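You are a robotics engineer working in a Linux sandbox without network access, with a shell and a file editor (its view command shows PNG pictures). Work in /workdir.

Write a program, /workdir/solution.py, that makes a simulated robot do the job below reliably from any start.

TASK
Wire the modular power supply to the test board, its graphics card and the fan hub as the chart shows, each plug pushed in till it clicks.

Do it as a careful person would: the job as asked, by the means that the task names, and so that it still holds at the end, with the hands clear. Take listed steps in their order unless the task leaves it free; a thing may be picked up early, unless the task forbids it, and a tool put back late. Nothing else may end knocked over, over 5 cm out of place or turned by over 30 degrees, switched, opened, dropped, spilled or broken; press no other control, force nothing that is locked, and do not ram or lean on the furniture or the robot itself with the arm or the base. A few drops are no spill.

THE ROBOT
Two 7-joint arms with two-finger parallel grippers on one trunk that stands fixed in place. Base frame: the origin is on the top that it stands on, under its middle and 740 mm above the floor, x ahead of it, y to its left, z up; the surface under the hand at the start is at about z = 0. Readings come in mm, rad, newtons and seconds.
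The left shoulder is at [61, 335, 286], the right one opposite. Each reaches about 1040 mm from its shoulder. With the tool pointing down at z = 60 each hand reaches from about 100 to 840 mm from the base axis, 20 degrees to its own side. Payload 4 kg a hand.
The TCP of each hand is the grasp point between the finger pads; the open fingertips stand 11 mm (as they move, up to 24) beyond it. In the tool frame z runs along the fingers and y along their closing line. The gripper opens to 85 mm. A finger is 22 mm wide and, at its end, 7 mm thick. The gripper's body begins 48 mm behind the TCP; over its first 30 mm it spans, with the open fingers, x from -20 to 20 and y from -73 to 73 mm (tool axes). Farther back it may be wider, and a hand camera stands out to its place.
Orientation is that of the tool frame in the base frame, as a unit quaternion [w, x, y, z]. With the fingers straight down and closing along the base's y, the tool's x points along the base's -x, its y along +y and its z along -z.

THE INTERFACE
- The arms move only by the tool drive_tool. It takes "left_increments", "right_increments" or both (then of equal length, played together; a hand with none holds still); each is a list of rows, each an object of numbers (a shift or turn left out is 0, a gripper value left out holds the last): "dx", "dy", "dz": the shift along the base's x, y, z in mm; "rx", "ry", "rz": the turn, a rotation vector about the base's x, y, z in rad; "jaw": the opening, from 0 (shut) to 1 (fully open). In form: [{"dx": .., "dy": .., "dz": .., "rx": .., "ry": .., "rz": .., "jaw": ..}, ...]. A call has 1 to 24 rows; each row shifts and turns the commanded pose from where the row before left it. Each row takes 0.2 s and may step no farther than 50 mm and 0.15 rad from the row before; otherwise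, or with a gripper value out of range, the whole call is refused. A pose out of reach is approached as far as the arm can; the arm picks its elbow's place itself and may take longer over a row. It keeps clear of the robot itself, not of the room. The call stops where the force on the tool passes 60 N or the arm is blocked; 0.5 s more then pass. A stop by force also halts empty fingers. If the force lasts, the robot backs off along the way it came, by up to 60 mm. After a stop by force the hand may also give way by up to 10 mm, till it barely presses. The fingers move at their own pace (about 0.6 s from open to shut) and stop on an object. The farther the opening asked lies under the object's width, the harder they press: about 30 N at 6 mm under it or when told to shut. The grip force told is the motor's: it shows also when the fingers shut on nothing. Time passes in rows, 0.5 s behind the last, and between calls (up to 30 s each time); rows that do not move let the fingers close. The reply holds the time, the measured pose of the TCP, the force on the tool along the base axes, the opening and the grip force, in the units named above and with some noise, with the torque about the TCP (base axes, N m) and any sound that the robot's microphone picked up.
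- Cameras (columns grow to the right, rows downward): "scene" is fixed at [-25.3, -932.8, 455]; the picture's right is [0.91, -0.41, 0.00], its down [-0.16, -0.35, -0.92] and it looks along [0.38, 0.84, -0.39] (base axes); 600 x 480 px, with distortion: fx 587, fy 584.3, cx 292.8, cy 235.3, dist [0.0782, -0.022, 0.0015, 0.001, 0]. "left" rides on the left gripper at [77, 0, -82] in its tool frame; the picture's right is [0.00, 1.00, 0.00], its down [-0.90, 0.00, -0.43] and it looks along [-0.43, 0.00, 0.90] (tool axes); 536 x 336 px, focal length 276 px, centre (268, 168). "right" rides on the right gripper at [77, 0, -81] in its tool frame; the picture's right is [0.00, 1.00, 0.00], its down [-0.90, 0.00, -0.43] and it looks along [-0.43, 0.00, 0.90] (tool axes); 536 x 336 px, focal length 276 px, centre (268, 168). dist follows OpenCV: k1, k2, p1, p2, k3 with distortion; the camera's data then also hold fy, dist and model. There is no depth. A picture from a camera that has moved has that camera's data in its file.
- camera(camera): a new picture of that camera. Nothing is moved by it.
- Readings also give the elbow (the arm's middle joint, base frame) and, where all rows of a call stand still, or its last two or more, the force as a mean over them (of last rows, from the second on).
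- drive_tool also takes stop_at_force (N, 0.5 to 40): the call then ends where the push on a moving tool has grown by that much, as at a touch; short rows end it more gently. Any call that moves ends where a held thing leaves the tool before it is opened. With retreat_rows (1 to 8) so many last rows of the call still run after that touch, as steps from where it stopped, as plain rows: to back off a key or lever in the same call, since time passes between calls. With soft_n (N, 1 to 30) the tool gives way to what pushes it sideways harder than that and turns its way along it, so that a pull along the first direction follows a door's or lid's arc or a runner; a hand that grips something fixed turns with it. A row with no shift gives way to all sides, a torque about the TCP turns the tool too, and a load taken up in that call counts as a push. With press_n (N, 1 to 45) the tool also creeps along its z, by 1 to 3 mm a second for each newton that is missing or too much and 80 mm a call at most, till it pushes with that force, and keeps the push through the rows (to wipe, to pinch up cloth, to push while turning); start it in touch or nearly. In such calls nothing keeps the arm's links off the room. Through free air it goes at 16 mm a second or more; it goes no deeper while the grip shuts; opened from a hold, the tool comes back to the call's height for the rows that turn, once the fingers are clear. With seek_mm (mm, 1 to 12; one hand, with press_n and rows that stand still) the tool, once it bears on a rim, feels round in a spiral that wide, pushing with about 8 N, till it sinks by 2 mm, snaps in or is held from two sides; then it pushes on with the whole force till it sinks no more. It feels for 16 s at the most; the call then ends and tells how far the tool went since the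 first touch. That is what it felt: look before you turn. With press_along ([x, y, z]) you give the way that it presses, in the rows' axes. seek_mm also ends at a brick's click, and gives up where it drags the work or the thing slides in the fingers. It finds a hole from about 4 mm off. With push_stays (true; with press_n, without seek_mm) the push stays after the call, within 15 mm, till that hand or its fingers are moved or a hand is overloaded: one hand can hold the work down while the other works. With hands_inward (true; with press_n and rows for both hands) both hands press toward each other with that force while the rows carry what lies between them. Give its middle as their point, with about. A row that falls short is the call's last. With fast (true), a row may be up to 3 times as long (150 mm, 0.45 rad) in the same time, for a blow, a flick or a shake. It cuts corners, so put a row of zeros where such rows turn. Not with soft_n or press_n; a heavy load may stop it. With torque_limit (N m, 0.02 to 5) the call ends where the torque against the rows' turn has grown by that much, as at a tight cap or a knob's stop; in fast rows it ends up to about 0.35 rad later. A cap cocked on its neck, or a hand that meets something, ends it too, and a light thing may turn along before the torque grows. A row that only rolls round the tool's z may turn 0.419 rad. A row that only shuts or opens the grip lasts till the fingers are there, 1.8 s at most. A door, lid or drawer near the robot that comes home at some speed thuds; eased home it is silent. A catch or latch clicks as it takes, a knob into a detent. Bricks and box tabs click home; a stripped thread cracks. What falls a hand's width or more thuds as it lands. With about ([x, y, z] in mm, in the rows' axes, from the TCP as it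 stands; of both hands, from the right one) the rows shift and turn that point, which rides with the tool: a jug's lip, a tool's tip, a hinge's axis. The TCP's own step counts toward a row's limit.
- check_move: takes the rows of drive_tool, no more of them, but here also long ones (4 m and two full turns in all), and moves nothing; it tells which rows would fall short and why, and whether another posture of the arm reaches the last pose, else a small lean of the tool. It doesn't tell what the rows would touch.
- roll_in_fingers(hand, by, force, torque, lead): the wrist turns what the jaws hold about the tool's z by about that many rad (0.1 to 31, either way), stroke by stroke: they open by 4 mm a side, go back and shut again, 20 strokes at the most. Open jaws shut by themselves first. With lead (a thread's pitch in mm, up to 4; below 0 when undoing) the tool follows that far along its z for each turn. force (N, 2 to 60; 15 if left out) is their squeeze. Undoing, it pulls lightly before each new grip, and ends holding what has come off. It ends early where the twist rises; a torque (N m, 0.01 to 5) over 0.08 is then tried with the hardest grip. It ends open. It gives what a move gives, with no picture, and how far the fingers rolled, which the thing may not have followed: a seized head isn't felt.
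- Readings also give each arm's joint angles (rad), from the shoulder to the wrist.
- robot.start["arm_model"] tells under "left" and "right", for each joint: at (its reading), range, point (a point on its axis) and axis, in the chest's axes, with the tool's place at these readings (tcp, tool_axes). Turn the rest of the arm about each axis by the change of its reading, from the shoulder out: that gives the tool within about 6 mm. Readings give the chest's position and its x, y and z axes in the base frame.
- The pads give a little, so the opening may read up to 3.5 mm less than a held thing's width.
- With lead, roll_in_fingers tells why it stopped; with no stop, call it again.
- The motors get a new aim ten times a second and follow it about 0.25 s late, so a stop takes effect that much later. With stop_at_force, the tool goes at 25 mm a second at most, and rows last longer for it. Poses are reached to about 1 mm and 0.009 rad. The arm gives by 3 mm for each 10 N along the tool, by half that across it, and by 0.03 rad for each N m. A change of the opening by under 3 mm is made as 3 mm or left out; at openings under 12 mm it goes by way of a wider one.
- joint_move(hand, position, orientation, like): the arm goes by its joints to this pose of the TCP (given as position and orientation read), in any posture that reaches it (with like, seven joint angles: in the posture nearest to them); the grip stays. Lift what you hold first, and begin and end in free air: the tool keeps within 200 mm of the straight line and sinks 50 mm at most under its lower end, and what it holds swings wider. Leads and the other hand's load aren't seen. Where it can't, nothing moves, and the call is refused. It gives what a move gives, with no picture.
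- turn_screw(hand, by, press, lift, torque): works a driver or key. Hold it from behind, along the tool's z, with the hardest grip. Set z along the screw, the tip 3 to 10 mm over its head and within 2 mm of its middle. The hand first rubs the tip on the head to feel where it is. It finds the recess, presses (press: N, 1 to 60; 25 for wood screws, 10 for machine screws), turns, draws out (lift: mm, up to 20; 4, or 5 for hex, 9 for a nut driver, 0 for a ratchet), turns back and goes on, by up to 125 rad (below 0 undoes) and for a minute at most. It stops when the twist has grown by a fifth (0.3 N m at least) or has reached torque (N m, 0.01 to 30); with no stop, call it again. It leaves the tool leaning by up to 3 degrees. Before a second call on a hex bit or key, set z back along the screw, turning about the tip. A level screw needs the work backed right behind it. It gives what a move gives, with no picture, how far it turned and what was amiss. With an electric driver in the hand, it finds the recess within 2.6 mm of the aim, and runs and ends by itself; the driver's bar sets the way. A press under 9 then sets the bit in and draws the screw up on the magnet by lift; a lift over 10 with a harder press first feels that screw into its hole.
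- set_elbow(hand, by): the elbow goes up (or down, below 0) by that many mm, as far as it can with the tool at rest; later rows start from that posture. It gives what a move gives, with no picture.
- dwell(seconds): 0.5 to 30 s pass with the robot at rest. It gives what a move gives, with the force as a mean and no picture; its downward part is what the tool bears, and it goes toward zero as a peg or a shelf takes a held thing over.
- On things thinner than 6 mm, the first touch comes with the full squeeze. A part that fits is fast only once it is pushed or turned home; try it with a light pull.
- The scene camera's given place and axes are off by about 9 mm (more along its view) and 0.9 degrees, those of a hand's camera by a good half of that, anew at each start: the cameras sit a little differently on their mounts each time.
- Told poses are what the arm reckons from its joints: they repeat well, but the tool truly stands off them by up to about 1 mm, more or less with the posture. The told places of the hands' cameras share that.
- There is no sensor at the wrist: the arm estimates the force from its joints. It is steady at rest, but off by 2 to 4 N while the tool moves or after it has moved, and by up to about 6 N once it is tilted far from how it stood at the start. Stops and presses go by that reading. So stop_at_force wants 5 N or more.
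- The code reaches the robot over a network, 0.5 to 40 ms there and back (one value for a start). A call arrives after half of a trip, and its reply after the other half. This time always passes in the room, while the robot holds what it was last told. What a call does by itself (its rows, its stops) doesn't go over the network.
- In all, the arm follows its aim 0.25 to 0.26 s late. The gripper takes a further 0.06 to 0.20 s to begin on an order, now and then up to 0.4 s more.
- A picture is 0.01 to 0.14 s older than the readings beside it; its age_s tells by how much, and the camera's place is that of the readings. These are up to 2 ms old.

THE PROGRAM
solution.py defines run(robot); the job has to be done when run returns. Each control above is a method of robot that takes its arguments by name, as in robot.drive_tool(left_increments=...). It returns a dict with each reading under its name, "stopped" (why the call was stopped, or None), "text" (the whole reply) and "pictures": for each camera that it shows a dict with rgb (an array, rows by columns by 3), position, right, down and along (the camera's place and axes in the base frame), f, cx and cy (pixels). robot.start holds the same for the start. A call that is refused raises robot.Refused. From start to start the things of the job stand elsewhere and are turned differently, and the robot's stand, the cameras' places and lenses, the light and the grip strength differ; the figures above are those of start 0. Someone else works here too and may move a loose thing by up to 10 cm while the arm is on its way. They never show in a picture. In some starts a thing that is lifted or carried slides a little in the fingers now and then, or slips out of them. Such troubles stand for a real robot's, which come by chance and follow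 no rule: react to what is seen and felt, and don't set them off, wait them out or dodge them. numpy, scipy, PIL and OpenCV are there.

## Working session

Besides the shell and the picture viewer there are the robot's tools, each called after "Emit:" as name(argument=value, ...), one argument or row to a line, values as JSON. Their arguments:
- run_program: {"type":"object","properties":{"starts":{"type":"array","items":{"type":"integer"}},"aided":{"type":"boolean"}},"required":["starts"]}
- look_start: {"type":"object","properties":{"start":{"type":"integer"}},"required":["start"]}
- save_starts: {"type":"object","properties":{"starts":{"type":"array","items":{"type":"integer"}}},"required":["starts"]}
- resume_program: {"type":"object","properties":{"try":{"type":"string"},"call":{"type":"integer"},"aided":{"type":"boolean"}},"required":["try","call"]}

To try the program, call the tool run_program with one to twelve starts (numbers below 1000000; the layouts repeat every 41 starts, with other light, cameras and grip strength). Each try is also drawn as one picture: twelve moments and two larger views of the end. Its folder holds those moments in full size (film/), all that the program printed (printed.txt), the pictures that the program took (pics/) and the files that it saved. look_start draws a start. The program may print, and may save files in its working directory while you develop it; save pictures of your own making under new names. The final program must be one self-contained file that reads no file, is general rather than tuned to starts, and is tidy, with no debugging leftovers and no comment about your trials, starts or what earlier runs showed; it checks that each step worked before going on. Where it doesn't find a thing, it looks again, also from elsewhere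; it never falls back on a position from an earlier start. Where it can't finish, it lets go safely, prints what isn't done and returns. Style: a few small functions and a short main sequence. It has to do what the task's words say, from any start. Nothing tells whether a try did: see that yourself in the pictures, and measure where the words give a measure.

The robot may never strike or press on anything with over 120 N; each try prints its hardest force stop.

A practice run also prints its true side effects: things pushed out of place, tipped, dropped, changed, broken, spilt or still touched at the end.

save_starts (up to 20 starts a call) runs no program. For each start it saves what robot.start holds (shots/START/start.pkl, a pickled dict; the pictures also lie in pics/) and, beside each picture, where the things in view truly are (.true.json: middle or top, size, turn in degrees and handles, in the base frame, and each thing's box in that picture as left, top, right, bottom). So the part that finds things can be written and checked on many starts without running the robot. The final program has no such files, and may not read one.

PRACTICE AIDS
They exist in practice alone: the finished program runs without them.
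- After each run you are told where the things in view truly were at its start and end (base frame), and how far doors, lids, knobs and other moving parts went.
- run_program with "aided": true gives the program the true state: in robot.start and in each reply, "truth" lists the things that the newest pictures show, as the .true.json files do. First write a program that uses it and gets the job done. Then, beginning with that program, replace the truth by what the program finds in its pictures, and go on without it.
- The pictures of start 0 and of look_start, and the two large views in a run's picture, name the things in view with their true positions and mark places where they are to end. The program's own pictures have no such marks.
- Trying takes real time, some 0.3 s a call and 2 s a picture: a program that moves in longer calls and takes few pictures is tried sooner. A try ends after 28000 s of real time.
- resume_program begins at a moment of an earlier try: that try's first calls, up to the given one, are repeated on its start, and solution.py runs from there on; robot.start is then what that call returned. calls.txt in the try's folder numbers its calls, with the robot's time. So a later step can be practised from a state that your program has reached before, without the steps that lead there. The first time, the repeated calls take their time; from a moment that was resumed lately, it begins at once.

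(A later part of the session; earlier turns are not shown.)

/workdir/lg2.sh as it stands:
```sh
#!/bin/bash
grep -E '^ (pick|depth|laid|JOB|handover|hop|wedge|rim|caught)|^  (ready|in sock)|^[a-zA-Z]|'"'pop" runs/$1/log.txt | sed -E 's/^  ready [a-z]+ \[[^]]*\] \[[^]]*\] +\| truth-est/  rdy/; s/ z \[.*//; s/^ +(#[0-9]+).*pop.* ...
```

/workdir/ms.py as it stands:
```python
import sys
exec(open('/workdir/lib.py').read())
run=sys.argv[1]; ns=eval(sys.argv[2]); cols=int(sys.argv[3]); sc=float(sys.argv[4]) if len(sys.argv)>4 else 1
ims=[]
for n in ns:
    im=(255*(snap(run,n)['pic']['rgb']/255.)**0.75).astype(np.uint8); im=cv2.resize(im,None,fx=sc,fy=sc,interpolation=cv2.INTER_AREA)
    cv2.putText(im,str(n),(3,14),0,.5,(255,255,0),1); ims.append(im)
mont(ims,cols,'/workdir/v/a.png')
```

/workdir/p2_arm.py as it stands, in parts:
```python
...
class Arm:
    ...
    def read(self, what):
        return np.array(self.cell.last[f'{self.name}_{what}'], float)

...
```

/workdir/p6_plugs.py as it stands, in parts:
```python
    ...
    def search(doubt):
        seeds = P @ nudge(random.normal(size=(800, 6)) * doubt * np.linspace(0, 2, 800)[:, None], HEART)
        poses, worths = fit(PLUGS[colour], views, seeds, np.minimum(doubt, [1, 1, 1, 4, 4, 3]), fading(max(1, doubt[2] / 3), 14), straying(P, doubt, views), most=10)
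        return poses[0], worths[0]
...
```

```bash
cd /workdir && for r in 043_start216 043_start243 043_start205; do echo "== $r"; ./lg2.sh $r | cut -c1-330; done
```

```text
== 043_start216
 |bench [514.3 -143.9 0. 0. 0. 0.3] [0.41 0.46]
 |socket l body 0 35 |rdy [0.3 0. -0.4] y0 t91 |rim -0.3~3.0 |d9.3 T |ok bla-p
 |handover r nose -50 84 |handover 31 |rdy [-0.6 -0.5 -1. ] y-89 t1 |rim 0.1~4.6 |d9.5 T |ok bla-t |in?0.05,-0.4 |in?0.71,-0.4
 |socket r body 0 35 |rdy [0.2 -0.1 0.1] y0 t87 |rim -0.6~4.4 |d8.5 T |ok blu-p
 |handover r nose 0 51 |handover 21 |rdy [0.6 1.3 -1.1] y0 t1 |rim 0.0~2.3 |d10.0 T |ok blu-f |in?0.51,-0.8 |in?0.45,-0.8
 |handover l nose 0 52 |handover 21 |rdy [-0.5 0.1 -0.2] y0 t1 |rim 0.3~4.0 |d9.4 T |ok whi-t
 |socket l body 80 7 |XX whi-t plug is no longer there
 |in?0.5,-0.3 |socket l body 80 16 |POP#538 |XX whi-t plug slipped out of the fingers
 |handover l nose 10 74 |handover 21 |rdy [-0.1 0.3 -0.8] y9 t2 |rim 0.3~0.8~0.4~0.4~0.5~0.7~0.7~0.6~0.9~0.9~1.0~1.1~1.1~1.0 |rdy [-0.8 0.7 0. ] y-8 t1 |rim 1.4~4.6 |d10.5 T |ok whi-t
 |socket l body 40 78 |XX whi-p plug must be taken anew |laid 392 355
 |handover l flat 0 110 |handover 31 |rdy [1. 0.4 0.1] y0 t91 |rim 0.0~3.6 |d9.7 T |ok whi-p |in?0.77,-1.3 |in?0.81,-1.2
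 |handover l nose 0 75 |handover 20 |rdy [-0.3 -0.3 -0.5] y180 t1 |rim -0.7~4.5 |d8.4 T |ok red-t
 |socket l body 90 5 |POP#1063 |laid 304 257
 |in?-0.83,-0.4 |handover r flat -180 80 |handover 21 |rdy [-1.2 -1.3 1.3] y181 t4 |rim 0.8~4.6 |d9.8 T |ok red-t
 |handover r nose 150 99 |XX red-p something is in the way of the fingers
 |handover l nose 170 108 |handover 34 |XX red-p lead is caught |laid 381 -212 |POP#1292 |in?-0.73,0.3 |the red plug came out of the test board
 |in?-0.86,0.4 |socket l body 120 32 |rdy [-0.7 -0.4 0.1] y179 t2 |rim 0.2~4.7 |d9.3 T |ok red-t
 |XX red-p no loose plug was found that a hand can get at
 |table l lead 30 118 |XX red-p jaws missed the plug
 |socket l body 100 17 |XX red-t something is in the way of the fingers
 |in?0.57,-1. |socket l body 80 26 |POP#1663 |rdy [0.1 -0.9 0.2] y180 t5 |rim -0.7~4.6 |d8.6 T |ok red-t
 |XX red-p no loose plug was found that a hand can get at
 |XX red-p no loose plug was found that a hand can get at
 |socket l body 120 33 |XX red-t plug slipped out of the fingers
 |in?0.6,-1.1 |socket l body 60 35 |POP#1976 |rdy [-0.4 -0.4 1.3] y181 t2 |rim -0.4~5.0 |d8.7 T |ok red-t
 |XX red-p no loose plug was found that a hand can get at
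 |XX red-p no loose plug was found that a hand can get at
 |socket l body 70 48 |POP#2349 |laid 293 259 |abort |Not done: the red plug is not in the test board. |Not done: the red plug is not in the power supply.
== 043_start243
 |bench [464.6 -192. 0. 0. 0. 0.5] [0.24 0.59]
 |socket l body 0 41 |XX bla-p left arm did not get there
 |socket l body 10 50 |rdy [-0.5 -0.3 0.3] y-1 t89 |rim -0.8~1.8 |d8.1 T |ok bla-p
 |handover r nose -10 82 |handover 30 |rdy [-0.3 0.5 -0.1] y-90 t2 |rim -0.2~3.8 |d9.3 T |ok bla-t |in?0.14,-0.5 |in?0.46,0.4
 |socket r body 0 35 |rdy [1.6 0.2 0.1] y0 t89 |rim -0.1~3.3 |d8.1 T |ok blu-p
 |socket r body 0 19 |POP#364 |laid 423 -396
 |in?-0.92,-0.9 |socket r body 0 41 |rdy [1.2 0.8 0.7] y1 t88 |rim -0.9~3.4 |d7.8 T |ok blu-p
 |handover r nose 0 65 |handover 21 |rdy [0.2 0. 0.4] y0 t2 |rim -0.1~3.9 |d9.4 T |ok blu-f |in?0.79,-0.8 |in?0.64,-0.5
 |handover r nose -170 63 |handover 26 |rdy [0.7 0.9 -0.3] y0 t3 |rim -0.3~2.6 |d8.7 T |ok whi-t
 |socket l body 0 74 |rdy [0.5 1.5 -0. ] y0 t89 |rdy [-1. 1.2 1.5] y0 t89 |rim -0.1~1.0~-0.1~0.9~-0.1~0.3~-0.2~0.1~-0.0~-0.1~0.4~1.2~0.3~0.2 |rdy [-0.6 0.8 1.2] y-1 t89 |rim -0.4~2.0 |d5.0 F |caught 0.6 |wedge [-2.9 3.1] 1 |ok whi-p |in?0.66,-1.7 |in?0.67,0.
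 |handover r nose 20 72 |XX red-t something is in the way of the fingers
 |handover r nose 30 84 |XX red-t something is in the way of the fingers
 |socket r body 140 73 |rdy [2.3 2.4 2.2] y3 t17 |rim -3.5 |rim -2.5~0.4~0.4~0.8~-0.1~-0.2~-0.1~0.8~0.1~0.6 |XX red-t plug slipped out of the fingers
 |in?-0.79,-8. |handover l nose 10 66 |handover 19 |rdy [-0.5 0. -0.3] y180 t3 |rim 0.3~8.9 |d9.2 T |ok red-t
 |socket l body 90 8 |POP#1206 |laid 294 313
 |in?-0.79,-6.4 |handover l nose 160 103 |handover 21 |rdy [-1.2 1.5 -0.5] y179 t6 |rdy [-0.1 -0.2 0.5] y179 t6 |rim 0.6~-0.3~-0.1~3.3 |d4.2 F |rdy [0.8 1. -1.2] y180 t10 |rim -1.7~4.7 |d8.3 T |ok red-t
 |XX red-p no loose plug was found that a hand can get at
 |table l lead 15 155 |XX red-p plug must be taken anew |laid 314 212
 |XX red-p no loose plug was found that a hand can get at
 |socket l body 80 18 |POP#1712 |laid 290 243
 |in?-0.81,-1.2 |handover l nose 20 84 |handover 27 |rdy [-0.3 -0.7 -0.5] y179 t4 |rim 0.0~4.8 |d8.4 T |ok red-t
 |table l body 20 144 |XX red-p plug slipped out of the fingers
 |table l body 20 156 |XX red-p plug must be taken anew |laid 325 210
 |XX red-p no loose plug was found that a hand can get at
 |XX red-p no loose plug was found that a hand can get at
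 |socket l body 120 23 |POP#2420 |laid 341 445 |abort |Not done: the red plug is not in the test board. |Not done: the red plug is not in the power supply.
== 043_start205
 |bench [468.1 -193.1 0. 0. 0. 0.1] [0.23 0.54]
 |socket r body 0 44 |rdy [-0.3 0.3 1. ] y0 t90 |rim -0.3~2.7 |d9.2 T |ok bla-p
 |handover r nose 0 75 |handover 28 |rdy [-0.1 0. -0.5] y-89 t1 |rim -0.6~4.3 |d8.6 T |ok bla-t |in?0.24,-0. |in?0.69,0.1
 |socket r body 0 40 |rdy [-0.3 -0.6 -0.1] y0 t87 |rim -0.3~4.3 |d8.8 T |ok blu-p
 |socket r body 0 13 |POP#309 |laid 439 -446
 |in?-0.99,0.2 |socket r body 0 55 |rdy [-0.2 0. -0.8] y0 t89 |rim -0.7~4.7 |d8.4 T |ok blu-p
 |handover r flat -170 70 |handover 27 |rdy [-0.3 -0.2 0.2] y-1 t2 |rim -0.1~4.7 |d9.2 T |ok blu-f |in?0.68,-0.8 |in?0.65,-0.8
 |handover l nose 0 47 |handover 22 |rdy [-0. -0.6 0.4] y0 t3 |rim -0.8~0.4~0.5~4.6 |d8.7 T |ok whi-t
 |socket l body 0 65 |rdy [0.6 -0.4 0.6] y0 t88 |rim -0.5~4.1 |d8.7 T |ok whi-p |in?0.85,-1.7 |in?0.72,0.2
 |handover l nose 0 77 |handover 21 |rdy [-0.7 -0.4 0.3] y179 t1 |rim -0.1~3.6 |d8.6 T |ok red-t
 |socket l body 90 6 |POP#837 |XX red-t no free way for the left arm |laid 311 204
 |in?-0.88,-5.7 |handover r nose 0 64 |handover 23 |rdy [0.6 -0. 0.2] y181 t1 |rim -0.5~4.1 |d9.0 T |ok red-t
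 |XX red-p no loose plug was found that a hand can get at
 |table l lead 30 146 |XX red-p plug must be taken anew |laid 279 209
 |handover l nose 150 101 |handover 37 |rdy [0.7 -0.3 -1.3] y-1 t82 |rim -1.2~0.4~4.0 |d5.2 F |caught 0.5 |wedge [2.1 5.7] 1 |ok red-p |in?0.86,-1.5 |in?0.66,-0.7
```

```bash
cd /workdir && for r in 043_start216 043_start243; do echo "== $r"; awk '/^ JOB red power/{f=1} f' runs/$r/log.txt | grep -E '^ JOB|snap|^  (spot|plug)|^ pick|^red' | sed -E 's/^ +#[0-9]+ snap ([0-9]+) (.).*/s\1\2/' | tr '\n' ' ' | sed 's/ JOB/\nJOB/g; s/  plug/\n   plug/g' | sed -E 's/ +/ /g' | cut -c1-260 | head -60; done
```

```text
== 043_start216

JOB red power supply 0 connect s158r s159r s160l s161l spot red [343.3 185.7 13. ] [0 0 0] | truth-est [ 7.5 -3.7 -2.8] yaw 240.0 tilt 71 z [-2.0, 26.0] s162l s163l 
 plug red [346.7 189.3 10.8] [ 52 18 162] -1.0 0.38 0.81 | truth-est [ 0.1 0.3 -0.1] yaw 240.0 tilt 71 z [-2.0, 26.0] pick handover right nose 150 4 [346.7 189.3 10.8 138.4 72.1 -11.2] 99 s164r red plug, power supply: something is in the way of the fingers 
JOB red power supply 1 connect s165r s166r s167l s168l spot red [343.2 185.7 13.1] [0 0 0] | truth-est [ 7.6 -3.7 -2.9] yaw 240.0 tilt 71 z [-2.0, 26.0] s169l s170l 
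 plug red [346.9 189.3 10.7] [ 52 17 163] -0.4 0.39 0.75 | truth-est [ 0.1 0.1 -0.3] yaw 240.0 tilt 71 z [-2.0, 26.0] pick handover left nose 170 11 [346.9 189.3 10.7 139.2 72.5 -11.2] 108 s171l s172l s173r s174l s175r red plug, power supply: the lead is caugh
JOB red test board 3 connect s178l s179l s180l s181l spot red [ 381.2 -200. 18.1] [0 0 0] | truth-est [ 11.6 4. -10.9] yaw 6.0 tilt 85 z [-1.0, 19.0] s182r s183r 
 plug red [ 382. -199.7 11.9] [ -5 -15 59] 1.5 0.25 0.4 | truth-est [ 9.6 -0.8 -6.8] yaw 6.0 tilt 85 z [-1.0, 19.0] 
 plug red [ 383.7 -196.6 27.8] [-20 31 58] 0.0 0.2 0.41 | truth-est [ 18.6 -13.3 -10.8] yaw 6.0 tilt 85 z [-1.0, 19.0] 
 plug red [ 353.5 -197.2 7.5] [158 5 -92] -1.4 0.23 0.35 | truth-est [-19. 1.5 -14.5] yaw 6.0 tilt 85 z [-1.0, 19.0] spot red [296. -37. 30.] [0 0 0] | truth-est [ 8.8 5. -4.8] yaw 153.0 tilt 32 z [6.0, 48.0] s184r s185r 
 plug red [296.3 -32.6 16.8] [52 25 92] 0.0 0.21 0.36 | truth-est [ 4.7 9.4 -2.8] yaw 153.0 tilt 32 z [6.0, 48.0] 
 plug red [284.5 -45.5 46. ] [ 75 -15 -101] 0.0 0.17 -0.04 | truth-est [19.4 23.5 -5. ] yaw 153.0 tilt 32 z [6.0, 48.0] 
 plug red [298.8 -32.4 11.7] [56 2 86] 0.0 0.21 0.38 | truth-est [ 7. 15.4 -3.2] yaw 153.0 tilt 32 z [6.0, 48.0] s186r s187r spot red [ 296.6 -141.2 14.3] [0 0 0] | truth-est [ 8.2 109.2 10.9] yaw 153.0 tilt 32 z [6.0, 48.0] s188r s189r s190r s191r 
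 plug red [ 385.4 -201.4 9.9] [-3 -9 83] 2.4 0.25 0.38 | truth-est [ 7. 0.1 -7.2] yaw 6.0 tilt 85 z [-1.0, 19.0] 
 plug red [ 360.1 -199.3 5.9] [168 -1 6] -0.9 0.24 0.34 | truth-est [-13.9 -7.7 2.4] yaw 6.0 tilt 85 z [-1.0, 19.0] 
 plug red [ 383.6 -190.4 32.9] [-14 -7 -64] 0.0 0.25 0.02 | truth-est [ 7.5 19.2 -17. ] yaw 6.0 tilt 85 z [-1.0, 19.0] spot red [ 290. -120.3 27.4] [0 0 0] | truth-est [14.8 88.3 -2.2] yaw 153.0 tilt 32 z [6.0, 48.0] s192r s193r s194r s195r s196r s197r 
 plug red [301.5 -32.5 19.2] [ 13 61 -137] 0.0 0.26 0.58 | truth-est [-0.5 -0.7 -0.1] yaw 153.0 tilt 32 z [6.0, 48.0] 
 plug red [ 363.6 -203.3 7.6] [173 6 94] -0.8 0.14 0.36 | truth-est [-10.5 -0. 8.1] yaw 6.0 tilt 85 z [-1.0, 19.0] 
 plug red [ 381.6 -201.5 19.1] [ 1 -17 -111] 0.0 0.17 0.42 | truth-est [8.2 7.8 7. ] yaw 6.0 tilt 85 z [-1.0, 19.0] pick socket left body 120 -24 [ 301.5 -32.5 19.2 -126.9 14.8 78.1] 32 s198l s199l #1441 dr l 3037.3 [318.7, 11.4, 140.4] F [0.5, 0.2, 19.4] T [0
JOB red power supply 2 connect s200r s201r s202r s203r spot red [ 296.4 -118.4 30.5] [0 0 0] | truth-est [ 24.4 -6.6 -16.3] yaw -45.0 tilt 56 z [-2.0, 34.0] s204r s205r 
 plug red [ 308.2 -125.7 18.2] [-45 4 82] 0.0 0.26 0.16 | truth-est [11.9 -2.4 -6.1] yaw -43.0 tilt 59 z [-2.0, 32.0] 
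 plug red [ 293.3 -115.1 27.2] [135 -10 -4] 0.0 0.21 0.05 | truth-est [-14. -6.2 -10.6] yaw -43.0 tilt 59 z [-2.0, 32.0] spot red [ 303.1 -125.3 14.1] [0 0 0] | truth-est [18.7 0.3 -0.9] yaw -43.0 tilt 59 z [-2.0, 32.0] s206r s207r 
 plug red [ 311.2 -129. 14.2] [-46 24 101] 0.0 0.21 0.23 | truth-est [ 7. -0.7 -5.8] yaw -43.0 tilt 58 z [-2.0, 33.0] 
 plug red [294.5 -48.7 12.3] [65 -8 91] 0.0 0.14 0.2 | truth-est [-51.7 12.3 46.7] yaw -43.0 tilt 58 z [-2.0, 33.0] s208r s209r spot red [287.5 -5. 27.2] [0 0 0] | truth-est [20.3 17. 97. ] yaw 179.0 tilt 0 z [107.0, 144.0] s210r s211r spot red [290.7 -41.4 59
 plug red [ 297. -115.8 19.5] [147 8 37] 0.0 0.18 0.24 | truth-est [-10. -5.5 -7.8] yaw -34.0 tilt 67 z [-1.0, 28.0] 
 plug red [ 296.2 -113.7 38.8] [141 -1 -14] 0.0 0.21 0.25 | truth-est [-13.4 4.2 -25.7] yaw -34.0 tilt 67 z [-1.0, 28.0] s216r s217r s218l s219l spot red [292.9 -80. 96.4] [0 0 0] | truth-est [14.9 92. 27.8] yaw 178.0 tilt 1 z [107.0, 144.0] s220r s221r s222r 
 plug red [ 295.3 -112.3 41.1] [141 -4 0] 0.0 0.19 0.23 | truth-est [-16.4 -0.9 -27. ] yaw -36.0 tilt 64 z [-1.0, 28.0] s224r s225r red plug, power supply: no loose plug was found that a hand can get at 
JOB red power supply 3 connect s226r s227r s228r s229r spot red [ 308.8 -128. 17.5] [0 0 0] | truth-est [14.1 2. -5.3] yaw -36.0 tilt 64 z [-1.0, 28.0] s230r s231r 
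 plug red [ 315.1 -129. 18.6] [-41 10 -30] 0.0 0.28 0.14 | truth-est [ 6.8 3.9 -5.4] yaw -36.0 tilt 64 z [-1.0, 28.0] 
 plug red [ 306.9 -127.5 7.8] [-44 11 89] 1.9 0.33 0.15 | truth-est [11.6 7. -7.7] yaw -36.0 tilt 64 z [-1.0, 28.0] pick table left lead 30 -73 [ 306.9 -127.5 7.8 88.2 -25.9 -42.8] 118 s232l red plug, power supply: the jaws missed the plug 
JOB red test board 4 lift_clear s233l s234l s235l pick socket left body 100 -29 [ 301.6 10.7 116.5 127.2 0.2 -127.2] 17 s236l red plug, test board: something is in the way of the fingers 
JOB red test board 5 connect s237l s238l pick socket left body 80 -28 [ 300.9 12.2 117.5 125.6 -1. -128.8] 26 s239l s240l #1675 dr l 3513.8 [300.2, 10.8, 147.7] F [-0.3, 1.0, 19.1] T [0.29, 0.18, 0.21] w 14.7 31.0 {'press_n': 20, 'press_along': [-0.0, -0.0, -1
JOB red power supply 4 connect s241r s242r s243l s244l spot red [ 288.8 -120.2 17.5] [0 0 0] | truth-est [29.1 -5.8 -7.3] yaw -25.0 tilt 73 z [-2.0, 25.0] s245r s246r 
 plug red [ 311.5 -132.2 16.7] [ -39 -7 -179] 0.0 0.23 0.16 | truth-est [ 2.4 -3.2 2.2] yaw -25.0 tilt 73 z [-2.0, 25.0] 
 plug red [ 282.8 -111.3 8.6] [147 -3 99] -1.0 0.22 0.41 | truth-est [-21. 5.1 -0.6] yaw -25.0 tilt 73 z [-2.0, 25.0] spot red [ 308.8 -125.5 27.4] [0 0 0] | truth-est [ 9.1 -0.5 -17.2] yaw -25.0 tilt 73 z [-2.0, 25.0] s247r s248r 
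 plug red [ 307.7 -129.3 15.5] [-37 -3 72] 0.0 0.25 0.21 | truth-est [ 7.7 -2.2 -6.1] yaw -25.0 tilt 73 z [-2.0, 25.0] 
 plug red [ 283.9 -111.7 9.6] [143 -10 93] -1.2 0.27 0.34 | truth-est [-19.1 7.3 1.6] yaw -25.0 tilt 73 z [-2.0, 25.0] s249l s250l spot red [ 440. -180. 71.] [0 0 0] | truth-est [-122.2 54. -60.8] yaw -25.0 tilt 73 z [-2.0, 25.0] s251r s252r s253r s254r spot r
 plug red [306.4 6.7 133.4] [ 80 -26 113] 0.0 0.19 -0.04 | truth-est [ 9.1 -10.9 -6. ] yaw 179.0 tilt 1 z [107.0, 144.0] spot red [267.5 -75. 58.5] [0 0 0] | truth-est [ 50.3 -51. -48.3] yaw -25.0 tilt 73 z [-2.0, 25.0] s257r s258r s259r s260r 
 plug red [ 283.7 -118.9 14.2] [141 -2 91] 0.0 0.22 0.4 | truth-est [-15.3 -1.1 8.7] yaw -25.0 tilt 73 z [-2.0, 25.0] 
 plug red [ 310.1 -130. 10.2] [-28 31 88] 0.4 0.2 0.27 | truth-est [ 5.4 0.2 -4.8] yaw -25.0 tilt 73 z [-2.0, 25.0] s261l s262l spot red [287.5 -15. 65.4] [0 0 0] | truth-est [20.3 27. 58.8] yaw 179.0 tilt 1 z [107.0, 144.0] s263r s264r s265r s266r red plug, p
JOB red power supply 5 connect s267r s268r s269l s270l spot red [ 303.1 -127.7 16.2] [0 0 0] | truth-est [14.7 1.7 -6. ] yaw -25.0 tilt 73 z [-2.0, 25.0] s271r s272r 
 plug red [ 307.6 -129.4 14.1] [-39 -2 -5] 0.0 0.26 0.17 | truth-est [ 7.7 3.7 -3.5] yaw -25.0 tilt 73 z [-2.0, 25.0] 
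 plug red [ 313.5 -124.2 41.6] [-50 -3 93] 0.0 0.23 0.1 | truth-est [ 5.7 -29.2 4.3] yaw -25.0 tilt 73 z [-2.0, 25.0] spot red [ 287.9 -114.3 26.5] [0 0 0] | truth-est [ 29.9 -11.7 -16.3] yaw -25.0 tilt 73 z [-2.0, 25.0] s273r s274r 
 plug red [ 283.4 -114.9 18.4] [138 6 -15] 0.0 0.19 0.37 | truth-est [-16.9 -6.1 -12.9] yaw -25.0 tilt 73 z [-2.0, 25.0] 
 plug red [ 313.7 -132.8 9.1] [-42 18 -99] 2.1 0.18 0.24 | truth-est [ 0.3 -0.6 0.1] yaw -25.0 tilt 73 z [-2.0, 25.0] s275l s276l s277r s278r spot red [302.5 -8.5 112.8] [0 0 0] | truth-est [ 5.3 20.5 11.5] yaw 179.0 tilt 1 z [107.0, 144.0] s279r s280r 
 plug red [305.4 11.9 135.1] [ 84 -25 -31] 0.0 0.21 0.07 | truth-est [ 4.4 9.6 -5.4] yaw 179.0 tilt 1 z [107.0, 144.0] spot red [268.5 -74.7 64.5] [0 0 0] | truth-est [ 49.3 -51.3 -54.3] yaw -25.0 tilt 73 z [-2.0, 25.0] s281r s282r s283r s284r 
 plug red [ 279.1 -113.9 15.2] [162 5 -69] 0.0 0.16 0.28 | truth-est [-23. 6.5 -2. ] yaw -25.0 tilt 73 z [-2.0, 25.0] 
 plug red [ 310. -124.9 31.3] [-39 -23 -10] 0.0 0.17 0.07 | truth-est [ 1.1 1.6 -19.5] yaw -25.0 tilt 73 z [-2.0, 25.0] s285l s286l s287r s288r red plug, power supply: no loose plug was found that a hand can get at 
JOB red test board 6 lift_clear s289l s290l s291l pick socket left body 120 -27 [ 302.1 10.5 116.5 127.1 0.3 -127.1] 33 s292l red plug, test board: the plug slipped out of the fingers 
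JOB red test board 7 connect s293l s294l pick socket left body 60 -27 [ 301.2 12.1 117.6 129.6 1. -124.4] 35 s295l s296l #1988 dr l 4123.3 [288.9, 10.6, 143.4] F [2.1, 0.7, 18.8] T [0.34, 0.34, 0.2] w 14.7 30.8 {'press_n': 20, 'press_along': [-0.0, -0.0, -1.0]
JOB red power supply 6 connect s297r s298r s299l s300l spot red [ 305.4 -128.4 13. ] [0 0 0] | truth-est [ 8.4 5.4 -1.8] yaw -27.0 tilt 70 z [-2.0, 28.0] s301r s302r 
 plug red [ 303.3 -125.6 7. ] [-61 -2 -14] 0.7 0.15 0.3 | truth-est [7.5 1.2 4.7] yaw -27.0 tilt 70 z [-2.0, 28.0] 
 plug red [ 307.6 -118.2 29.4] [132 -8 9] 0.0 0.22 0.16 | truth-est [ 4.7 2.5 -18.4] yaw -27.0 tilt 70 z [-2.0, 28.0] spot red [ 304.8 -118.5 31.2] [0 0 0] | truth-est [ 9. -4.5 -20. ] yaw -27.0 tilt 70 z [-2.0, 28.0] s303r s304r 
 plug red [ 303.4 -123.9 9.9] [-51 -11 87] 1.9 0.2 0.26 | truth-est [ 9.7 3. -3.4] yaw -27.0 tilt 70 z [-2.0, 28.0] 
 plug red [ 302.8 -117.9 22.7] [141 8 13] 0.0 0.21 0.21 | truth-est [ 5.3 0.2 -12.4] yaw -27.0 tilt 70 z [-2.0, 28.0] s305r s306r spot red [302.9 -2.9 115.4] [0 0 0] | truth-est [ 4.9 13.9 8.8] yaw 180.0 tilt 3 z [107.0, 145.0] s307r s308r 
 plug red [302.8 10.7 134.5] [ 81 -6 174] 0.0 0.13 0.11 | truth-est [ 7.6 -4.7 6.1] yaw 180.0 tilt 3 z [107.0, 145.0] s309r s310r s311l s312l spot red [285. 43.8 26. ] [0 0 0] | truth-est [ 22.8 -32.8 98.2] yaw 180.0 tilt 3 z [107.0, 145.0] s313l s314l s315l s
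 plug red [365.7 48.4 23.6] [-166 57 98] 0.0 0.21 -0.25 | truth-est [-37.2 113.6 -37.9] yaw 180.0 tilt 3 z [107.0, 145.0] 
 plug red [330.6 -12.7 9.7] [114 -6 105] -1.2 0.25 -0.03 | truth-est [-80.7 -5.9 -71.1] yaw -27.0 tilt 70 z [-2.0, 28.0] s319r s320r spot red [269.6 -76.3 68.4] [0 0 0] | truth-est [ 44.2 -46.7 -57.2] yaw -27.0 tilt 70 z [-2.0, 28.0] s321r s322r s323r s324r 
 plug red [318.6 6.6 37.9] [ 117 -24 -133] 0.0 0.34 -0.3 | truth-est [ 56.8 -65.2 -42.1] yaw 180.0 tilt 3 z [107.0, 145.0] 
 plug red [ 302.9 -113.7 34.5] [136 -20 92] 0.0 0.2 0.05 | truth-est [ -6. -17.7 -6.3] yaw -27.0 tilt 70 z [-2.0, 28.0] spot red [278.9 -52.1 69.6] [0 0 0] | truth-est [28.9 63.1 54.6] yaw 180.0 tilt 3 z [107.0, 145.0] s325r s326r s327r s328r 
 plug red [ 307.6 -121.7 28.3] [ -69 39 -117] 0.0 0.13 0.24 | truth-est [18.6 11.8 0.8] yaw -27.0 tilt 70 z [-2.0, 28.0] 
== 043_start243

JOB red power supply 0 connect s168r s169r s170l s171l spot red [298.8 127.1 13.9] [0 0 0] | truth-est [5.1 1.9 5.3] yaw 170.0 tilt 20 z [0.0, 42.0] s172l s173l 
 plug red [297.4 128.4 10. ] [ 5 -6 178] -0.6 0.17 0.05 | truth-est [ 7.6 -0.5 -13. ] yaw 170.0 tilt 20 z [0.0, 42.0] 
 plug red [299.5 128.8 31.6] [ 169 29 -179] 0.0 0.21 -0.13 | truth-est [17.8 -0.6 5.3] yaw 170.0 tilt 20 z [0.0, 42.0] spot red [297.3 128.2 34.2] [0 0 0] | truth-est [ 6.5 0.8 -15. ] yaw 170.0 tilt 20 z [0.0, 42.0] s174l s175l 
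 plug red [296. 128.9 13.8] [ 2 -7 179] 0.0 0.18 0.14 | truth-est [ 8.7 0. -9.1] yaw 170.0 tilt 20 z [0.0, 42.0] 
 plug red [298.3 123.9 35.9] [ 10 -2 139] 0.0 0.2 -0.1 | truth-est [ 6. -13.9 5.7] yaw 170.0 tilt 20 z [0.0, 42.0] s176l s177l spot red [ 229.4 -117.8 11.6] [0 0 0] | truth-est [ 27.4 79.8 112.6] yaw 180.0 tilt 4 z [107.0, 145.0] s178r s179r s180r s181r spot r
 plug red [297.9 127.4 11.2] [ 30 27 169] -0.3 0.1 0.14 | truth-est [ 2.9 -1.3 -10.2] yaw 170.0 tilt 20 z [0.0, 42.0] 
 plug red [293.3 128.1 25.1] [24 59 80] 0.0 0.11 0.14 | truth-est [13.3 -0.4 -2. ] yaw 170.0 tilt 20 z [0.0, 42.0] spot red [271.5 -2.3 28.9] [0 0 0] | truth-est [-14.7 -35.7 95.3] yaw 180.0 tilt 4 z [107.0, 145.0] s188r s189r 
 plug red [270.3 -29. 17.6] [ -72 7 -124] 0.0 0.2 -0.08 | truth-est [ -2.6 -75.6 -82.2] yaw 180.0 tilt 4 z [107.0, 145.0] 
 plug red [274.3 -7. 38.7] [-63 11 -34] 0.0 0.19 -0.23 | truth-est [ 7.8 -81.1 50.2] yaw 180.0 tilt 4 z [107.0, 145.0] s190l s191l spot red [250. -63. 104.] [0 0 0] | truth-est [ 6.8 25. 20.2] yaw 180.0 tilt 4 z [107.0, 145.0] s192r s193r s194r s195r 
 plug red [280.6 -58. 61.8] [-92 -6 -69] 0.0 0.18 -0.24 | truth-est [ -2.6 -73.5 -9.3] yaw 180.0 tilt 4 z [107.0, 145.0] spot red [ 390. -232.5 76. ] [0 0 0] | truth-est [-133.2 194.5 48.2] yaw 180.0 tilt 4 z [107.0, 145.0] s196r s197r s198r s199r red plug, po
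JOB red power supply 1 connect s200r s201r s202l s203l spot red [297.9 130. 17.4] [0 0 0] | truth-est [ 5.9 -1. 1.8] yaw 170.0 tilt 20 z [0.0, 42.0] s204l s205l 
 plug red [296.9 128.6 9.1] [ 8 -1 -126] 0.2 0.17 0.16 | truth-est [ 7.2 -10. -8.3] yaw 170.0 tilt 20 z [0.0, 42.0] 
 plug red [303.9 127.5 32. ] [19 5 85] 0.0 0.2 -0.16 | truth-est [ 1.8 -11.2 -7.1] yaw 170.0 tilt 20 z [0.0, 42.0] spot red [266.2 86.7 29. ] [0 0 0] | truth-est [37.6 42.3 -9.8] yaw 170.0 tilt 20 z [0.0, 42.0] s206l s207l s208l s209l 
 plug red [299.3 129.1 11.5] [ 29 70 -140] 3.0 0.21 0.53 | truth-est [-1.4 -1.3 -0.2] yaw 170.0 tilt 20 z [0.0, 42.0] pick table left lead 15 -70 [ 299.3 129.1 11.5 -131.3 0.4 98. ] 155 s210l red plug, power supply: the plug must be taken anew 
JOB red power supply 2 connect s211r s212r s213l s214l spot red [300. 133.1 14.1] [0 0 0] | truth-est [5.8 3.9 3.1] yaw 146.0 tilt 5 z [0.0, 38.0] s215l s216l 
 plug red [302.8 131.8 8.8] [ 1 0 62] -0.7 0.17 0.08 | truth-est [ 3.1 11.5 -1.7] yaw 146.0 tilt 5 z [0.0, 38.0] 
 plug red [301.4 135.9 21. ] [ 36 -33 52] 1.1 0.15 0.08 | truth-est [ 5.3 2.1 -4.5] yaw 146.0 tilt 5 z [0.0, 38.0] spot red [271.7 31. 31.3] [0 0 0] | truth-est [ 34.1 106. -14.1] yaw 146.0 tilt 5 z [0.0, 38.0] s217l s218l s219l s220l spot red [276.9 -43.8 29.
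 plug red [250.4 -43.6 128.8] [ 2 73 -4] 0.0 0.12 0.11 | truth-est [11.1 5.8 -3.4] yaw 180.0 tilt 3 z [107.0, 145.0] s225l s226l s227r s228r red plug, power supply: no loose plug was found that a hand can get at 
JOB red test board 6 lift_clear s229r s230r s231l pick socket left body 80 -29 [ 250.1 -38.1 116.5 -127.2 0.2 127.2] 18 s232l 
JOB red test board 7 connect s233r s234r s235l s236l spot red [306. 243.8 12.5] [0 0 0] | truth-est [6.8 3.2 3.7] yaw 227.0 tilt 101 z [8.0, 29.0] s237l s238l s239l s240l 
 plug red [298.6 240.7 18.1] [-135 -12 4] 0.0 0.36 0.88 | truth-est [ 0.7 -0.5 -0.1] yaw 227.0 tilt 101 z [8.0, 29.0] 
 plug red [340.2 309.6 10.4] [-139 -14 -9] 2.6 0.36 0.76 | truth-est [ 1.7 -1. 2.5] yaw 219.0 tilt 104 z [1.0, 26.0] pick handover left nose 20 8 [ 298.6 240.7 18.1 -12.4 -11.3 -133.4] 84 s241l s242l s243r s244l s245r s246r #1814 dr r 3755.4 [248.5, -38.4, 148
JOB red power supply 3 connect s247r s248r s249l s250l spot red [288.8 128.5 13.3] [0 0 0] | truth-est [10. -0.5 -0.1] yaw 152.0 tilt 76 z [1.0, 29.0] s251l s252l 
 plug red [283.7 129.6 8.9] [163 16 34] 1.6 0.36 0.69 | truth-est [0.9 2.1 1.8] yaw 152.0 tilt 76 z [1.0, 29.0] spot red [289.2 136.7 31.8] [0 0 0] | truth-est [ 9.6 -8.7 -18.6] yaw 152.0 tilt 76 z [1.0, 29.0] s253l s254l 
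 plug red [283.7 129.5 8.9] [163 16 34] 2.6 0.37 0.69 | truth-est [0.9 1.9 1.8] yaw 152.0 tilt 76 z [1.0, 29.0] s255l s256l spot red [ 243.1 -206.5 15.2] [0 0 0] | truth-est [ 14.7 169.5 109. ] yaw 179.0 tilt 2 z [107.0, 145.0] s257r s258r spot red [ 244.8 -17
 plug red [283.5 129.9 8.9] [163 16 35] 0.6 0.36 0.71 | truth-est [0.6 2.2 1.5] yaw 152.0 tilt 76 z [1.0, 29.0] spot red [286.2 2.1 26. ] [0 0 0] | truth-est [-28.4 -39.1 98.2] yaw 179.0 tilt 2 z [107.0, 145.0] s267l s268l 
 plug red [280.8 12.1 53.8] [ 86 12 -56] 0.0 0.23 -0.21 | truth-est [-56.9 -33.4 54.9] yaw 179.0 tilt 2 z [107.0, 145.0] 
 plug red [290.8 -93.5 42.8] [ -82 -19 -100] 0.0 0.25 0.03 | truth-est [-22.7 -91.6 -51.6] yaw 179.0 tilt 2 z [107.0, 145.0] s269l s270l spot red [ 390. -229. 71.] [0 0 0] | truth-est [-132.2 192. 53.2] yaw 179.0 tilt 2 z [107.0, 145.0] s271r s272r s273r s274r
 plug red [283.9 129.2 13.2] [163 19 35] 0.0 0.32 0.6 | truth-est [ 2.3 -0.7 -1.6] yaw 152.0 tilt 76 z [1.0, 29.0] pick table left body 20 -8 [283.9 129.2 13.2 -17.7 51.2 149.2] 144 s279l red plug, power supply: the plug slipped out of the fingers 
JOB red power supply 4 connect s280r s281r s282l s283l spot red [285.8 122.3 16. ] [0 0 0] | truth-est [12. 0.7 2.2] yaw 161.0 tilt 73 z [6.0, 35.0] s284l s285l 
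 plug red [282.5 122.7 14.7] [171 17 29] 0.0 0.39 0.65 | truth-est [1.1 0.5 1.7] yaw 161.0 tilt 73 z [6.0, 35.0] pick table left body 20 -5 [282.5 122.7 14.7 -20.3 43.6 160.4] 156 s286l red plug, power supply: the plug must be taken anew 
JOB red power supply 5 connect s287r s288r s289l s290l spot red [305.4 128.3 10.6] [0 0 0] | truth-est [11.4 -1.3 3.6] yaw 152.0 tilt 79 z [3.0, 29.0] s291l s292l 
 plug red [301.4 128.3 12.5] [159 13 27] 0.0 0.37 0.66 | truth-est [ 1.5 -0.2 0.4] yaw 152.0 tilt 79 z [3.0, 29.0] spot red [306.8 131.4 30.5] [0 0 0] | truth-est [ 10. -4.4 -16.3] yaw 152.0 tilt 79 z [3.0, 29.0] s293l s294l 
 plug red [301.2 128.8 12.2] [160 13 27] 0.0 0.36 0.72 | truth-est [1.1 0.4 0.3] yaw 152.0 tilt 79 z [3.0, 29.0] s295l s296l spot red [311.6 54.3 68.7] [0 0 0] | truth-est [ 5.2 72.7 -54.5] yaw 152.0 tilt 79 z [3.0, 29.0] s297l s298l s299l s300l 
 plug red [303.7 127.3 19.3] [158 17 -18] 0.0 0.22 0.54 | truth-est [ 5.8 0.1 -6.4] yaw 152.0 tilt 79 z [3.0, 29.0] 
 plug red [307.9 122.1 38.5] [156 23 -19] 0.0 0.18 0.05 | truth-est [ 19.5 2.3 -22. ] yaw 152.0 tilt 79 z [3.0, 29.0] spot red [298.2 35. 67.8] [0 0 0] | truth-est [-39.4 -72. 56.4] yaw 179.0 tilt 2 z [107.0, 145.0] s301l s302l 
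 plug red [307.8 52.8 59.7] [-124 10 -53] 0.0 0.25 -0.16 | truth-est [-45.1 18.2 -66.5] yaw 152.0 tilt 79 z [3.0, 29.0] 
 plug red [297.9 123.3 33. ] [ 159 33 -134] 0.0 0.2 0.38 | truth-est [11.2 18.3 6.2] yaw 152.0 tilt 79 z [3.0, 29.0] s303r s304r spot red [293.9 -4.6 26.7] [0 0 0] | truth-est [-35.1 -32.4 97.5] yaw 179.0 tilt 2 z [107.0, 145.0] s305r s306r s307r s308r s309r s
 plug red [281.9 -41.1 34.5] [-95 -17 92] 0.0 0.15 -0.3 | truth-est [34.7 88.7 27.4] yaw 179.0 tilt 2 z [107.0, 145.0] 
 plug red [269.9 -35.2 51.6] [-103 -5 -73] 0.0 0.18 -0.39 | truth-est [ 21.6 -75.9 2.1] yaw 179.0 tilt 2 z [107.0, 145.0] s311l s312l spot red [ 390. -235. 71.] [0 0 0] | truth-est [-131.2 198. 53.2] yaw 179.0 tilt 2 z [107.0, 145.0] s313r s314r s315r s316r re
JOB red power supply 6 connect s317r s318r s319l s320l spot red [306.5 127.7 12.9] [0 0 0] | truth-est [10.3 -0.7 1.3] yaw 152.0 tilt 79 z [3.0, 29.0] s321l s322l 
 plug red [301.1 128.7 12.7] [158 13 27] 0.0 0.35 0.68 | truth-est [ 1.2 -0.1 0.1] yaw 152.0 tilt 79 z [3.0, 29.0] spot red [308.9 131.7 29.9] [0 0 0] | truth-est [ 7.9 -4.7 -15.7] yaw 152.0 tilt 79 z [3.0, 29.0] s323l s324l 
 plug red [301. 128.6 12.7] [159 14 27] 0.0 0.37 0.72 | truth-est [ 1.1 -0.2 0.1] yaw 152.0 tilt 79 z [3.0, 29.0] s325l s326l spot red [310.3 50.4 67.7] [0 0 0] | truth-est [ 6.5 76.6 -53.5] yaw 152.0 tilt 79 z [3.0, 29.0] s327l s328l s329l s330l 
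 plug red [301.2 128.3 12.8] [158 15 27] 0.0 0.37 0.68 | truth-est [ 1.4 -0.5 -0. ] yaw 152.0 tilt 79 z [3.0, 29.0] spot red [295.3 25. 53.2] [0 0 0] | truth-est [-36.5 -62. 71. ] yaw 179.0 tilt 2 z [107.0, 145.0] s331l s332l 
 plug red [309. 54.7 71.5] [58 -5 13] 0.0 0.24 -0.23 | truth-est [ 64.4 24.1 -69.9] yaw 152.0 tilt 79 z [3.0, 29.0] 
 plug red [320.9 70.6 54.3] [ 57 8 134] 0.0 0.25 -0.14 | truth-est [ 54.4 -51.8 -9.8] yaw 152.0 tilt 79 z [3.0, 29.0] s333r s334r spot red [328.6 77. 28.4] [0 0 0] | truth-est [-11.8 50. -14.2] yaw 152.0 tilt 79 z [3.0, 29.0] s335l s336l s337l s338l 
 plug red [301. 129.1 13.3] [160 13 26] 0.0 0.33 0.66 | truth-est [ 1.1 0. -0.7] yaw 152.0 tilt 79 z [3.0, 29.0] s339l s340l s341r s342r spot red [ 390. -233.3 72.7] [0 0 0] | truth-est [-131.2 196.3 51.5] yaw 179.0 tilt 2 z [107.0, 145.0] s343r s344r 
 plug red [ 391.7 -231.5 65.2] [ -2 -11 -176] 0.0 0.23 0.0 | truth-est [-123.8 -195.6 -77.8] yaw 179.0 tilt 2 z [107.0, 145.0] spot red [270. -55. 91.] [0 0 0] | truth-est [-11.2 18. 33.2] yaw 179.0 tilt 2 z [107.0, 145.0] s345r s346r s347r s348r 
 plug red [291. 27.3 66.8] [-124 -12 -81] 0.0 0.09 0.09 | truth-est [ 95.9 -40.9 6.8] yaw 179.0 tilt 2 z [107.0, 145.0] 
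 plug red [280.3 8. 48.9] [ 85 2 -108] 0.0 0.16 -0.18 | truth-est [-41.8 -79.6 -0. ] yaw 179.0 tilt 2 z [107.0, 145.0] red plug, power supply: no loose plug was found that a hand can get at 
JOB red test board 8 lift_clear s349r s350r s351l pick socket left body 120 -27 [ 250.8 -37.9 116.5 -127.2 0.2 127.2] 23 s352l 
```

```bash
cd /workdir && python3 ms.py 043_start216 "[202,204,205,230]" 2 1.0 && cp v/a.png v/b.png && python3 ms.py 043_start243 "[170,172,173,251]" 2 1.0
```

```text
(no output)
```

View /workdir/v/b.png

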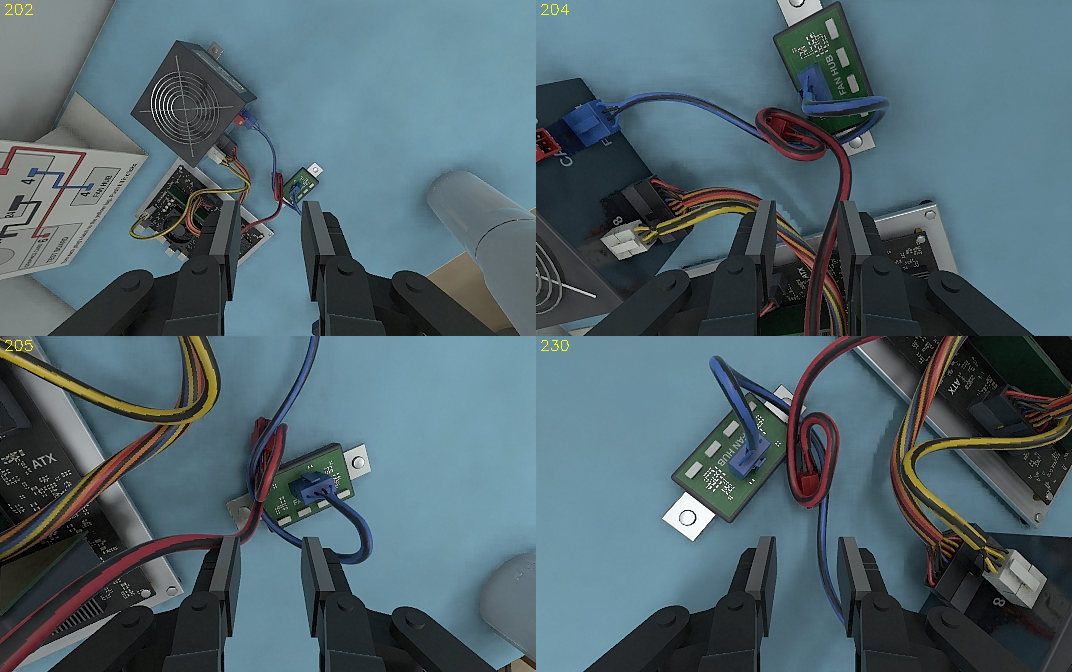

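View /workdir/v/a.png

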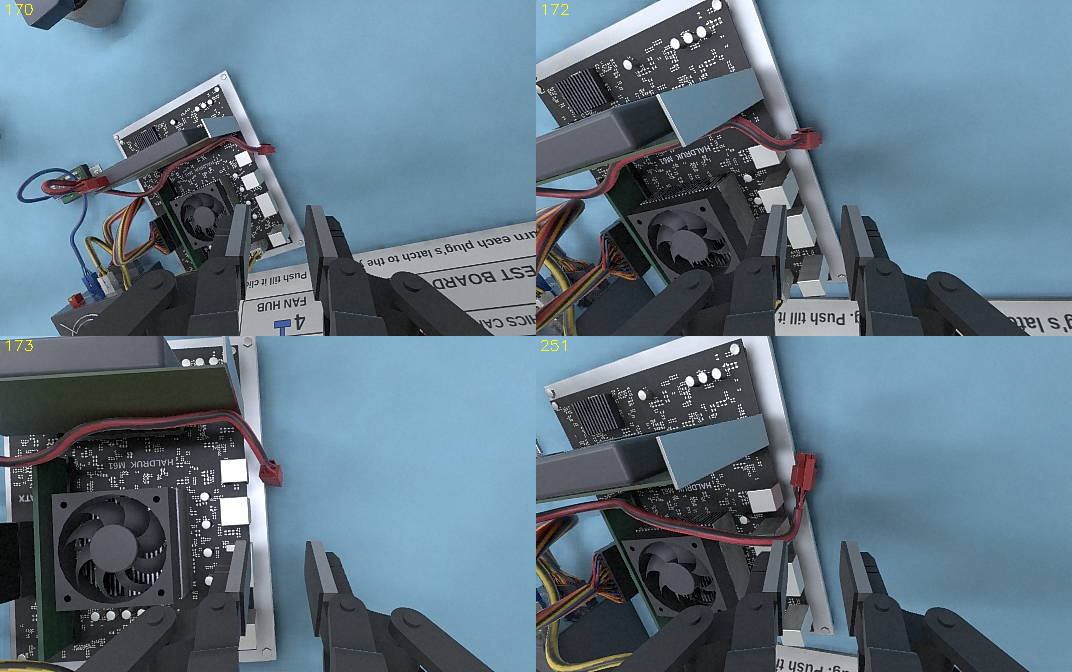

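```bash
cd /workdir && cat > st1.py <<'E'
import sys,glob,re,collections
for run in sorted(sum((glob.glob(f'runs/{b}_*') for b in sys.argv[1:]),[])):
    try: L=open(run+'/log.txt').read()
    except: continue
    out=[]
    for blk in L.split('\n JOB ')[1:]:
        h=blk.split('\n')[0].split(); name=h[0][:3]+'-'+h[1][0]+('^' if h[-1]=='lift_clear' else '')
        p=re.search(r'\n pick (\w+) (\w)\w+ (\w+)',blk); t=re.search(r'\n\w+ plug, [^:]*: (?:the )?(.*)',blk)
        ok='\nok ' in blk; pop="'pop" in blk
        if ok and not pop: continue
        out.append(f"{name}[{(p.group(1)[0]+':'+p.group(3)) if p else ''}]{'POP ' if pop else ''}{t.group(1)[:14] if t else ''}")
    print(run[5:],L.count('\nok '),'ND' if 'Not done' in L else '', ' | '.join(out))
E
python3 st1.py 040 042 043 | cut -c1-420
```

```text
040_start128 8  
040_start132 8  bla-p[s:body]no free way fo | bla-t[h:nose]plug has turne | whi-p[t:lead]plug must be t | whi-p[h:flat]something is i
040_start135 8  red-p[h:flat]no free way fo
040_start144 4 ND bla-p[s:body]no free way fo | blu-p[t:body]plug must be t | blu-p[h:nose]jaws missed th | blu-p[h:nose]plug must be t | blu-f[]no loose blue  | blu-f[]no loose blue  | blu-f[h:flat]something is i | blu-f[h:nose]jaws missed th | blu-f[t:body]plug must be t | blu-f[h:flat]POP plug has turne
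040_start146 8  whi-p[t:lead]plug must be t
040_start148 8  bla-t[t:body]plug must be t | blu-p[t:body]plug must be t | blu-f[t:body]plug must be t | whi-t[h:nose]plug slipped o | whi-p[t:lead]jaws missed th
040_start151 4 ND bla-p[s:body]plug did not f | bla-t[h:nose]something is i | blu-f[h:nose]plug did not f | whi-t[h:nose]jaws missed th | whi-t[h:nose]jaws missed th | whi-t[h:nose]jaws missed th | whi-t[h:nose]jaws missed th | whi-t[h:nose]jaws missed th | whi-t[h:nose]plug is no lon
040_start159 8  whi-p[t:lead]plug must be t
040_start160 8  whi-t[h:nose]left arm was s | whi-p[h:flat]plug has turne | whi-p[t:lead]plug must be t
040_start162 5 ND bla-p[s:body]plug slipped o | whi-p[t:lead]plug must be t | whi-p[h:nose]plug did not c | whi-p[]no loose white | whi-p[]no loose white | whi-p[]no hand can ge | whi-p[]no loose white
042_start166 8  
042_start167 8  
042_start168 8  bla-t[h:nose]plug has turne | blu-f[t:lead]plug must be t | blu-f[t:body]plug must be t | blu-f[t:body]plug must be t | blu-f[t:lead]plug must be t | blu-f[t:lead]plug must be t | whi-p[h:flat]plug has turne | red-t[h:nose]plug slipped o | red-p[h:flat]right arm was 
042_start170 8  
042_start171 8  
042_start172 9  whi-p[h:flat]plug slipped o | whi-p[s:body]plug did not f | red-p[t:body]plug must be t | red-p[h:flat]POP lead is caught
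042_start174 8  red-p[h:nose]something is i
042_start176 8  bla-t[h:nose]plug has turne
042_start185 8  blu-p[t:body]plug must be t
042_start189 8  bla-t[t:body]plug must be t | blu-p[t:body]plug must be t
042_start192 8 ND red-p[t:body]plug must be t | red-p[h:flat]POP no free way fo | red-p[]no loose red p | red-p[t:lead]jaws missed th | red-p[t:lead]plug must be t | red-p[h:nose]POP plug slipped o | red-t[s:body]no free way fo | red-t[]no hand can ge | red-t[]no hand can ge | red-t[]no hand can ge
042_start203 8  blu-p[s:body]plug slipped o | blu-f[h:nose]right arm was  | blu-f[h:nose]right arm was 
043_start205 10  blu-p^[s:body]POP  | red-t^[s:body]POP no free way fo | red-p[]no loose plug  | red-p[t:lead]plug must be t
043_start216 12 ND whi-t^[s:body]plug is no lon | whi-t[s:body]POP plug slipped o | whi-p[s:body]plug must be t | red-t^[s:body]POP  | red-p[h:nose]something is i | red-p[h:nose]POP lead is caught | red-p[]no loose plug  | red-p[t:lead]jaws missed th | red-t^[s:body]something is i | red-t[s:body]POP  | red-p[]no loose plug  | red-p[]no loose plug  | red-t^[s:body]plug slipped o | red-t[s:body]POP  | red-p[]no loose p
043_start218 10  bla-t[t:lead]plug must be t | blu-p^[s:body]POP  | red-t^[s:body]POP 
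043_start219 10  whi-t^[s:body]POP  | red-t[h:nose]jaws missed th | red-t^[s:body]POP 
043_start220 10  blu-p^[s:body]POP  | whi-t^[s:body]POP 
043_start221 6 ND blu-p^[s:body]POP  | whi-t^[s:body]POP plug slipped o | whi-t[t:lead]jaws missed th | whi-t[t:lead]jaws missed th | whi-t[t:lead]jaws missed th | whi-t[t:lead]plug must be t | whi-t[s:body]plug slipped o | whi-t[t:lead]plug must be t | whi-t[t:lead]plug must be t
043_start222 10  blu-p^[s:body]POP  | whi-t^[s:body]POP  | red-p[h:flat]plug has turne | red-p[t:lead]plug must be t
043_start223 9  blu-p^[s:body]POP 
043_start225 9  blu-p[s:body]plug slipped o | red-t^[s:body]POP 
043_start243 10 ND bla-p[s:body]left arm did n | blu-p^[s:body]POP  | red-t[h:nose]something is i | red-t[h:nose]something is i | red-t[s:body]plug slipped o | red-t^[s:body]POP  | red-p[]no loose plug  | red-p[t:lead]plug must be t | red-p[]no loose plug  | red-t^[s:body]POP  | red-p[t:body]plug slipped o | red-p[t:body]plug must be t | red-p[]no loose plug  | red-p[]no loose plug  | red-t^[s:body]POP 
```

```bash
cd /workdir && grep -n "hardest\|passed 60\|over 60\|60 N" runs/043_start221/log.txt | cut -c1-400 | head; grep -n -B8 -A4 "passe\|limit" runs/043_start221/log.txt | sed -E "s/ T \[[^]]*\]//; s/, /,/g" | cut -c1-260 | head -40
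```

```text
811-    #634 jm l 1229.1 [468.5,115.9,221.0] e 0.6 q [0.3,0.6,-0.2,1.4,0.0,1.3,2.6] dq 0.01 F [-0.4,-1.0,-0.1] w 33.6  
812-    #635 jm l 1230.6 [463.4,116.5,122.7] e 0.4 q [0.3,0.7,-0.2,1.6,0.1,1.1,2.6] dq 0.02 F [-0.7,0.5,3.0] w 34.0  
813-    #636 dr l 1232.5 [460.6,116.3,87.8] F [-0.3,0.0,1.7] w 34.0 0.4 {'stop_at_force': 20}  
814-    #637 snap 87 left
815-  refit white [461.  116.6  32.3] [121  88 120] [ 0.2  0.3 -0.4 -0.3  0.9  1.6] 2 3 [ 0.29 -0.15] | truth-est [-0.9  0.6  1.1] yaw 0.0 tilt 1 z [23.0,61.0]
816-    #638 dr l 1233.9 [459.7,116.9,78.1] F [-1.0,0.3,2.1] w 33.6 0.1 {'stop_at_force': 20}  
817-    #639 dr l 1235.6 [460.0,116.7,65.2] F [-0.8,1.2,7.6] w 34.0 1.8 {'stop_at_force': 8}  
818-    #640 dr l 1241.1 [460.2,119.5,66.8] F [-1.6,2.9,12.3] w 23.2 36.1   
819:    #641 dr l 1243.7 [464.6,113.4,92.8] F [-0.8,-1.1,0.2] w 7.6 5.0  stopped in row 10 (left hand): the force on the tool passed its limit at 112 N (the readings are from after th {'heard': 'pop,thud'}
820-white plug,test board: the plug slipped out of the fingers
821-    #642 dr l 1244.8 [464.2,113.9,92.9] F [-0.9,-1.7,0.2] w 37.6 0.1   
822-    #643 dr l 1245.5 [464.2,113.8,92.9] F [-0.8,-1.6,-0.1] w 37.6 0.1   
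823-    #644 dr l 1248.4 [474.1,114.7,152.8] F [-1.1,-1.0,-1.0] w 37.6 0.0 {'stop_at_force': 12}  
```

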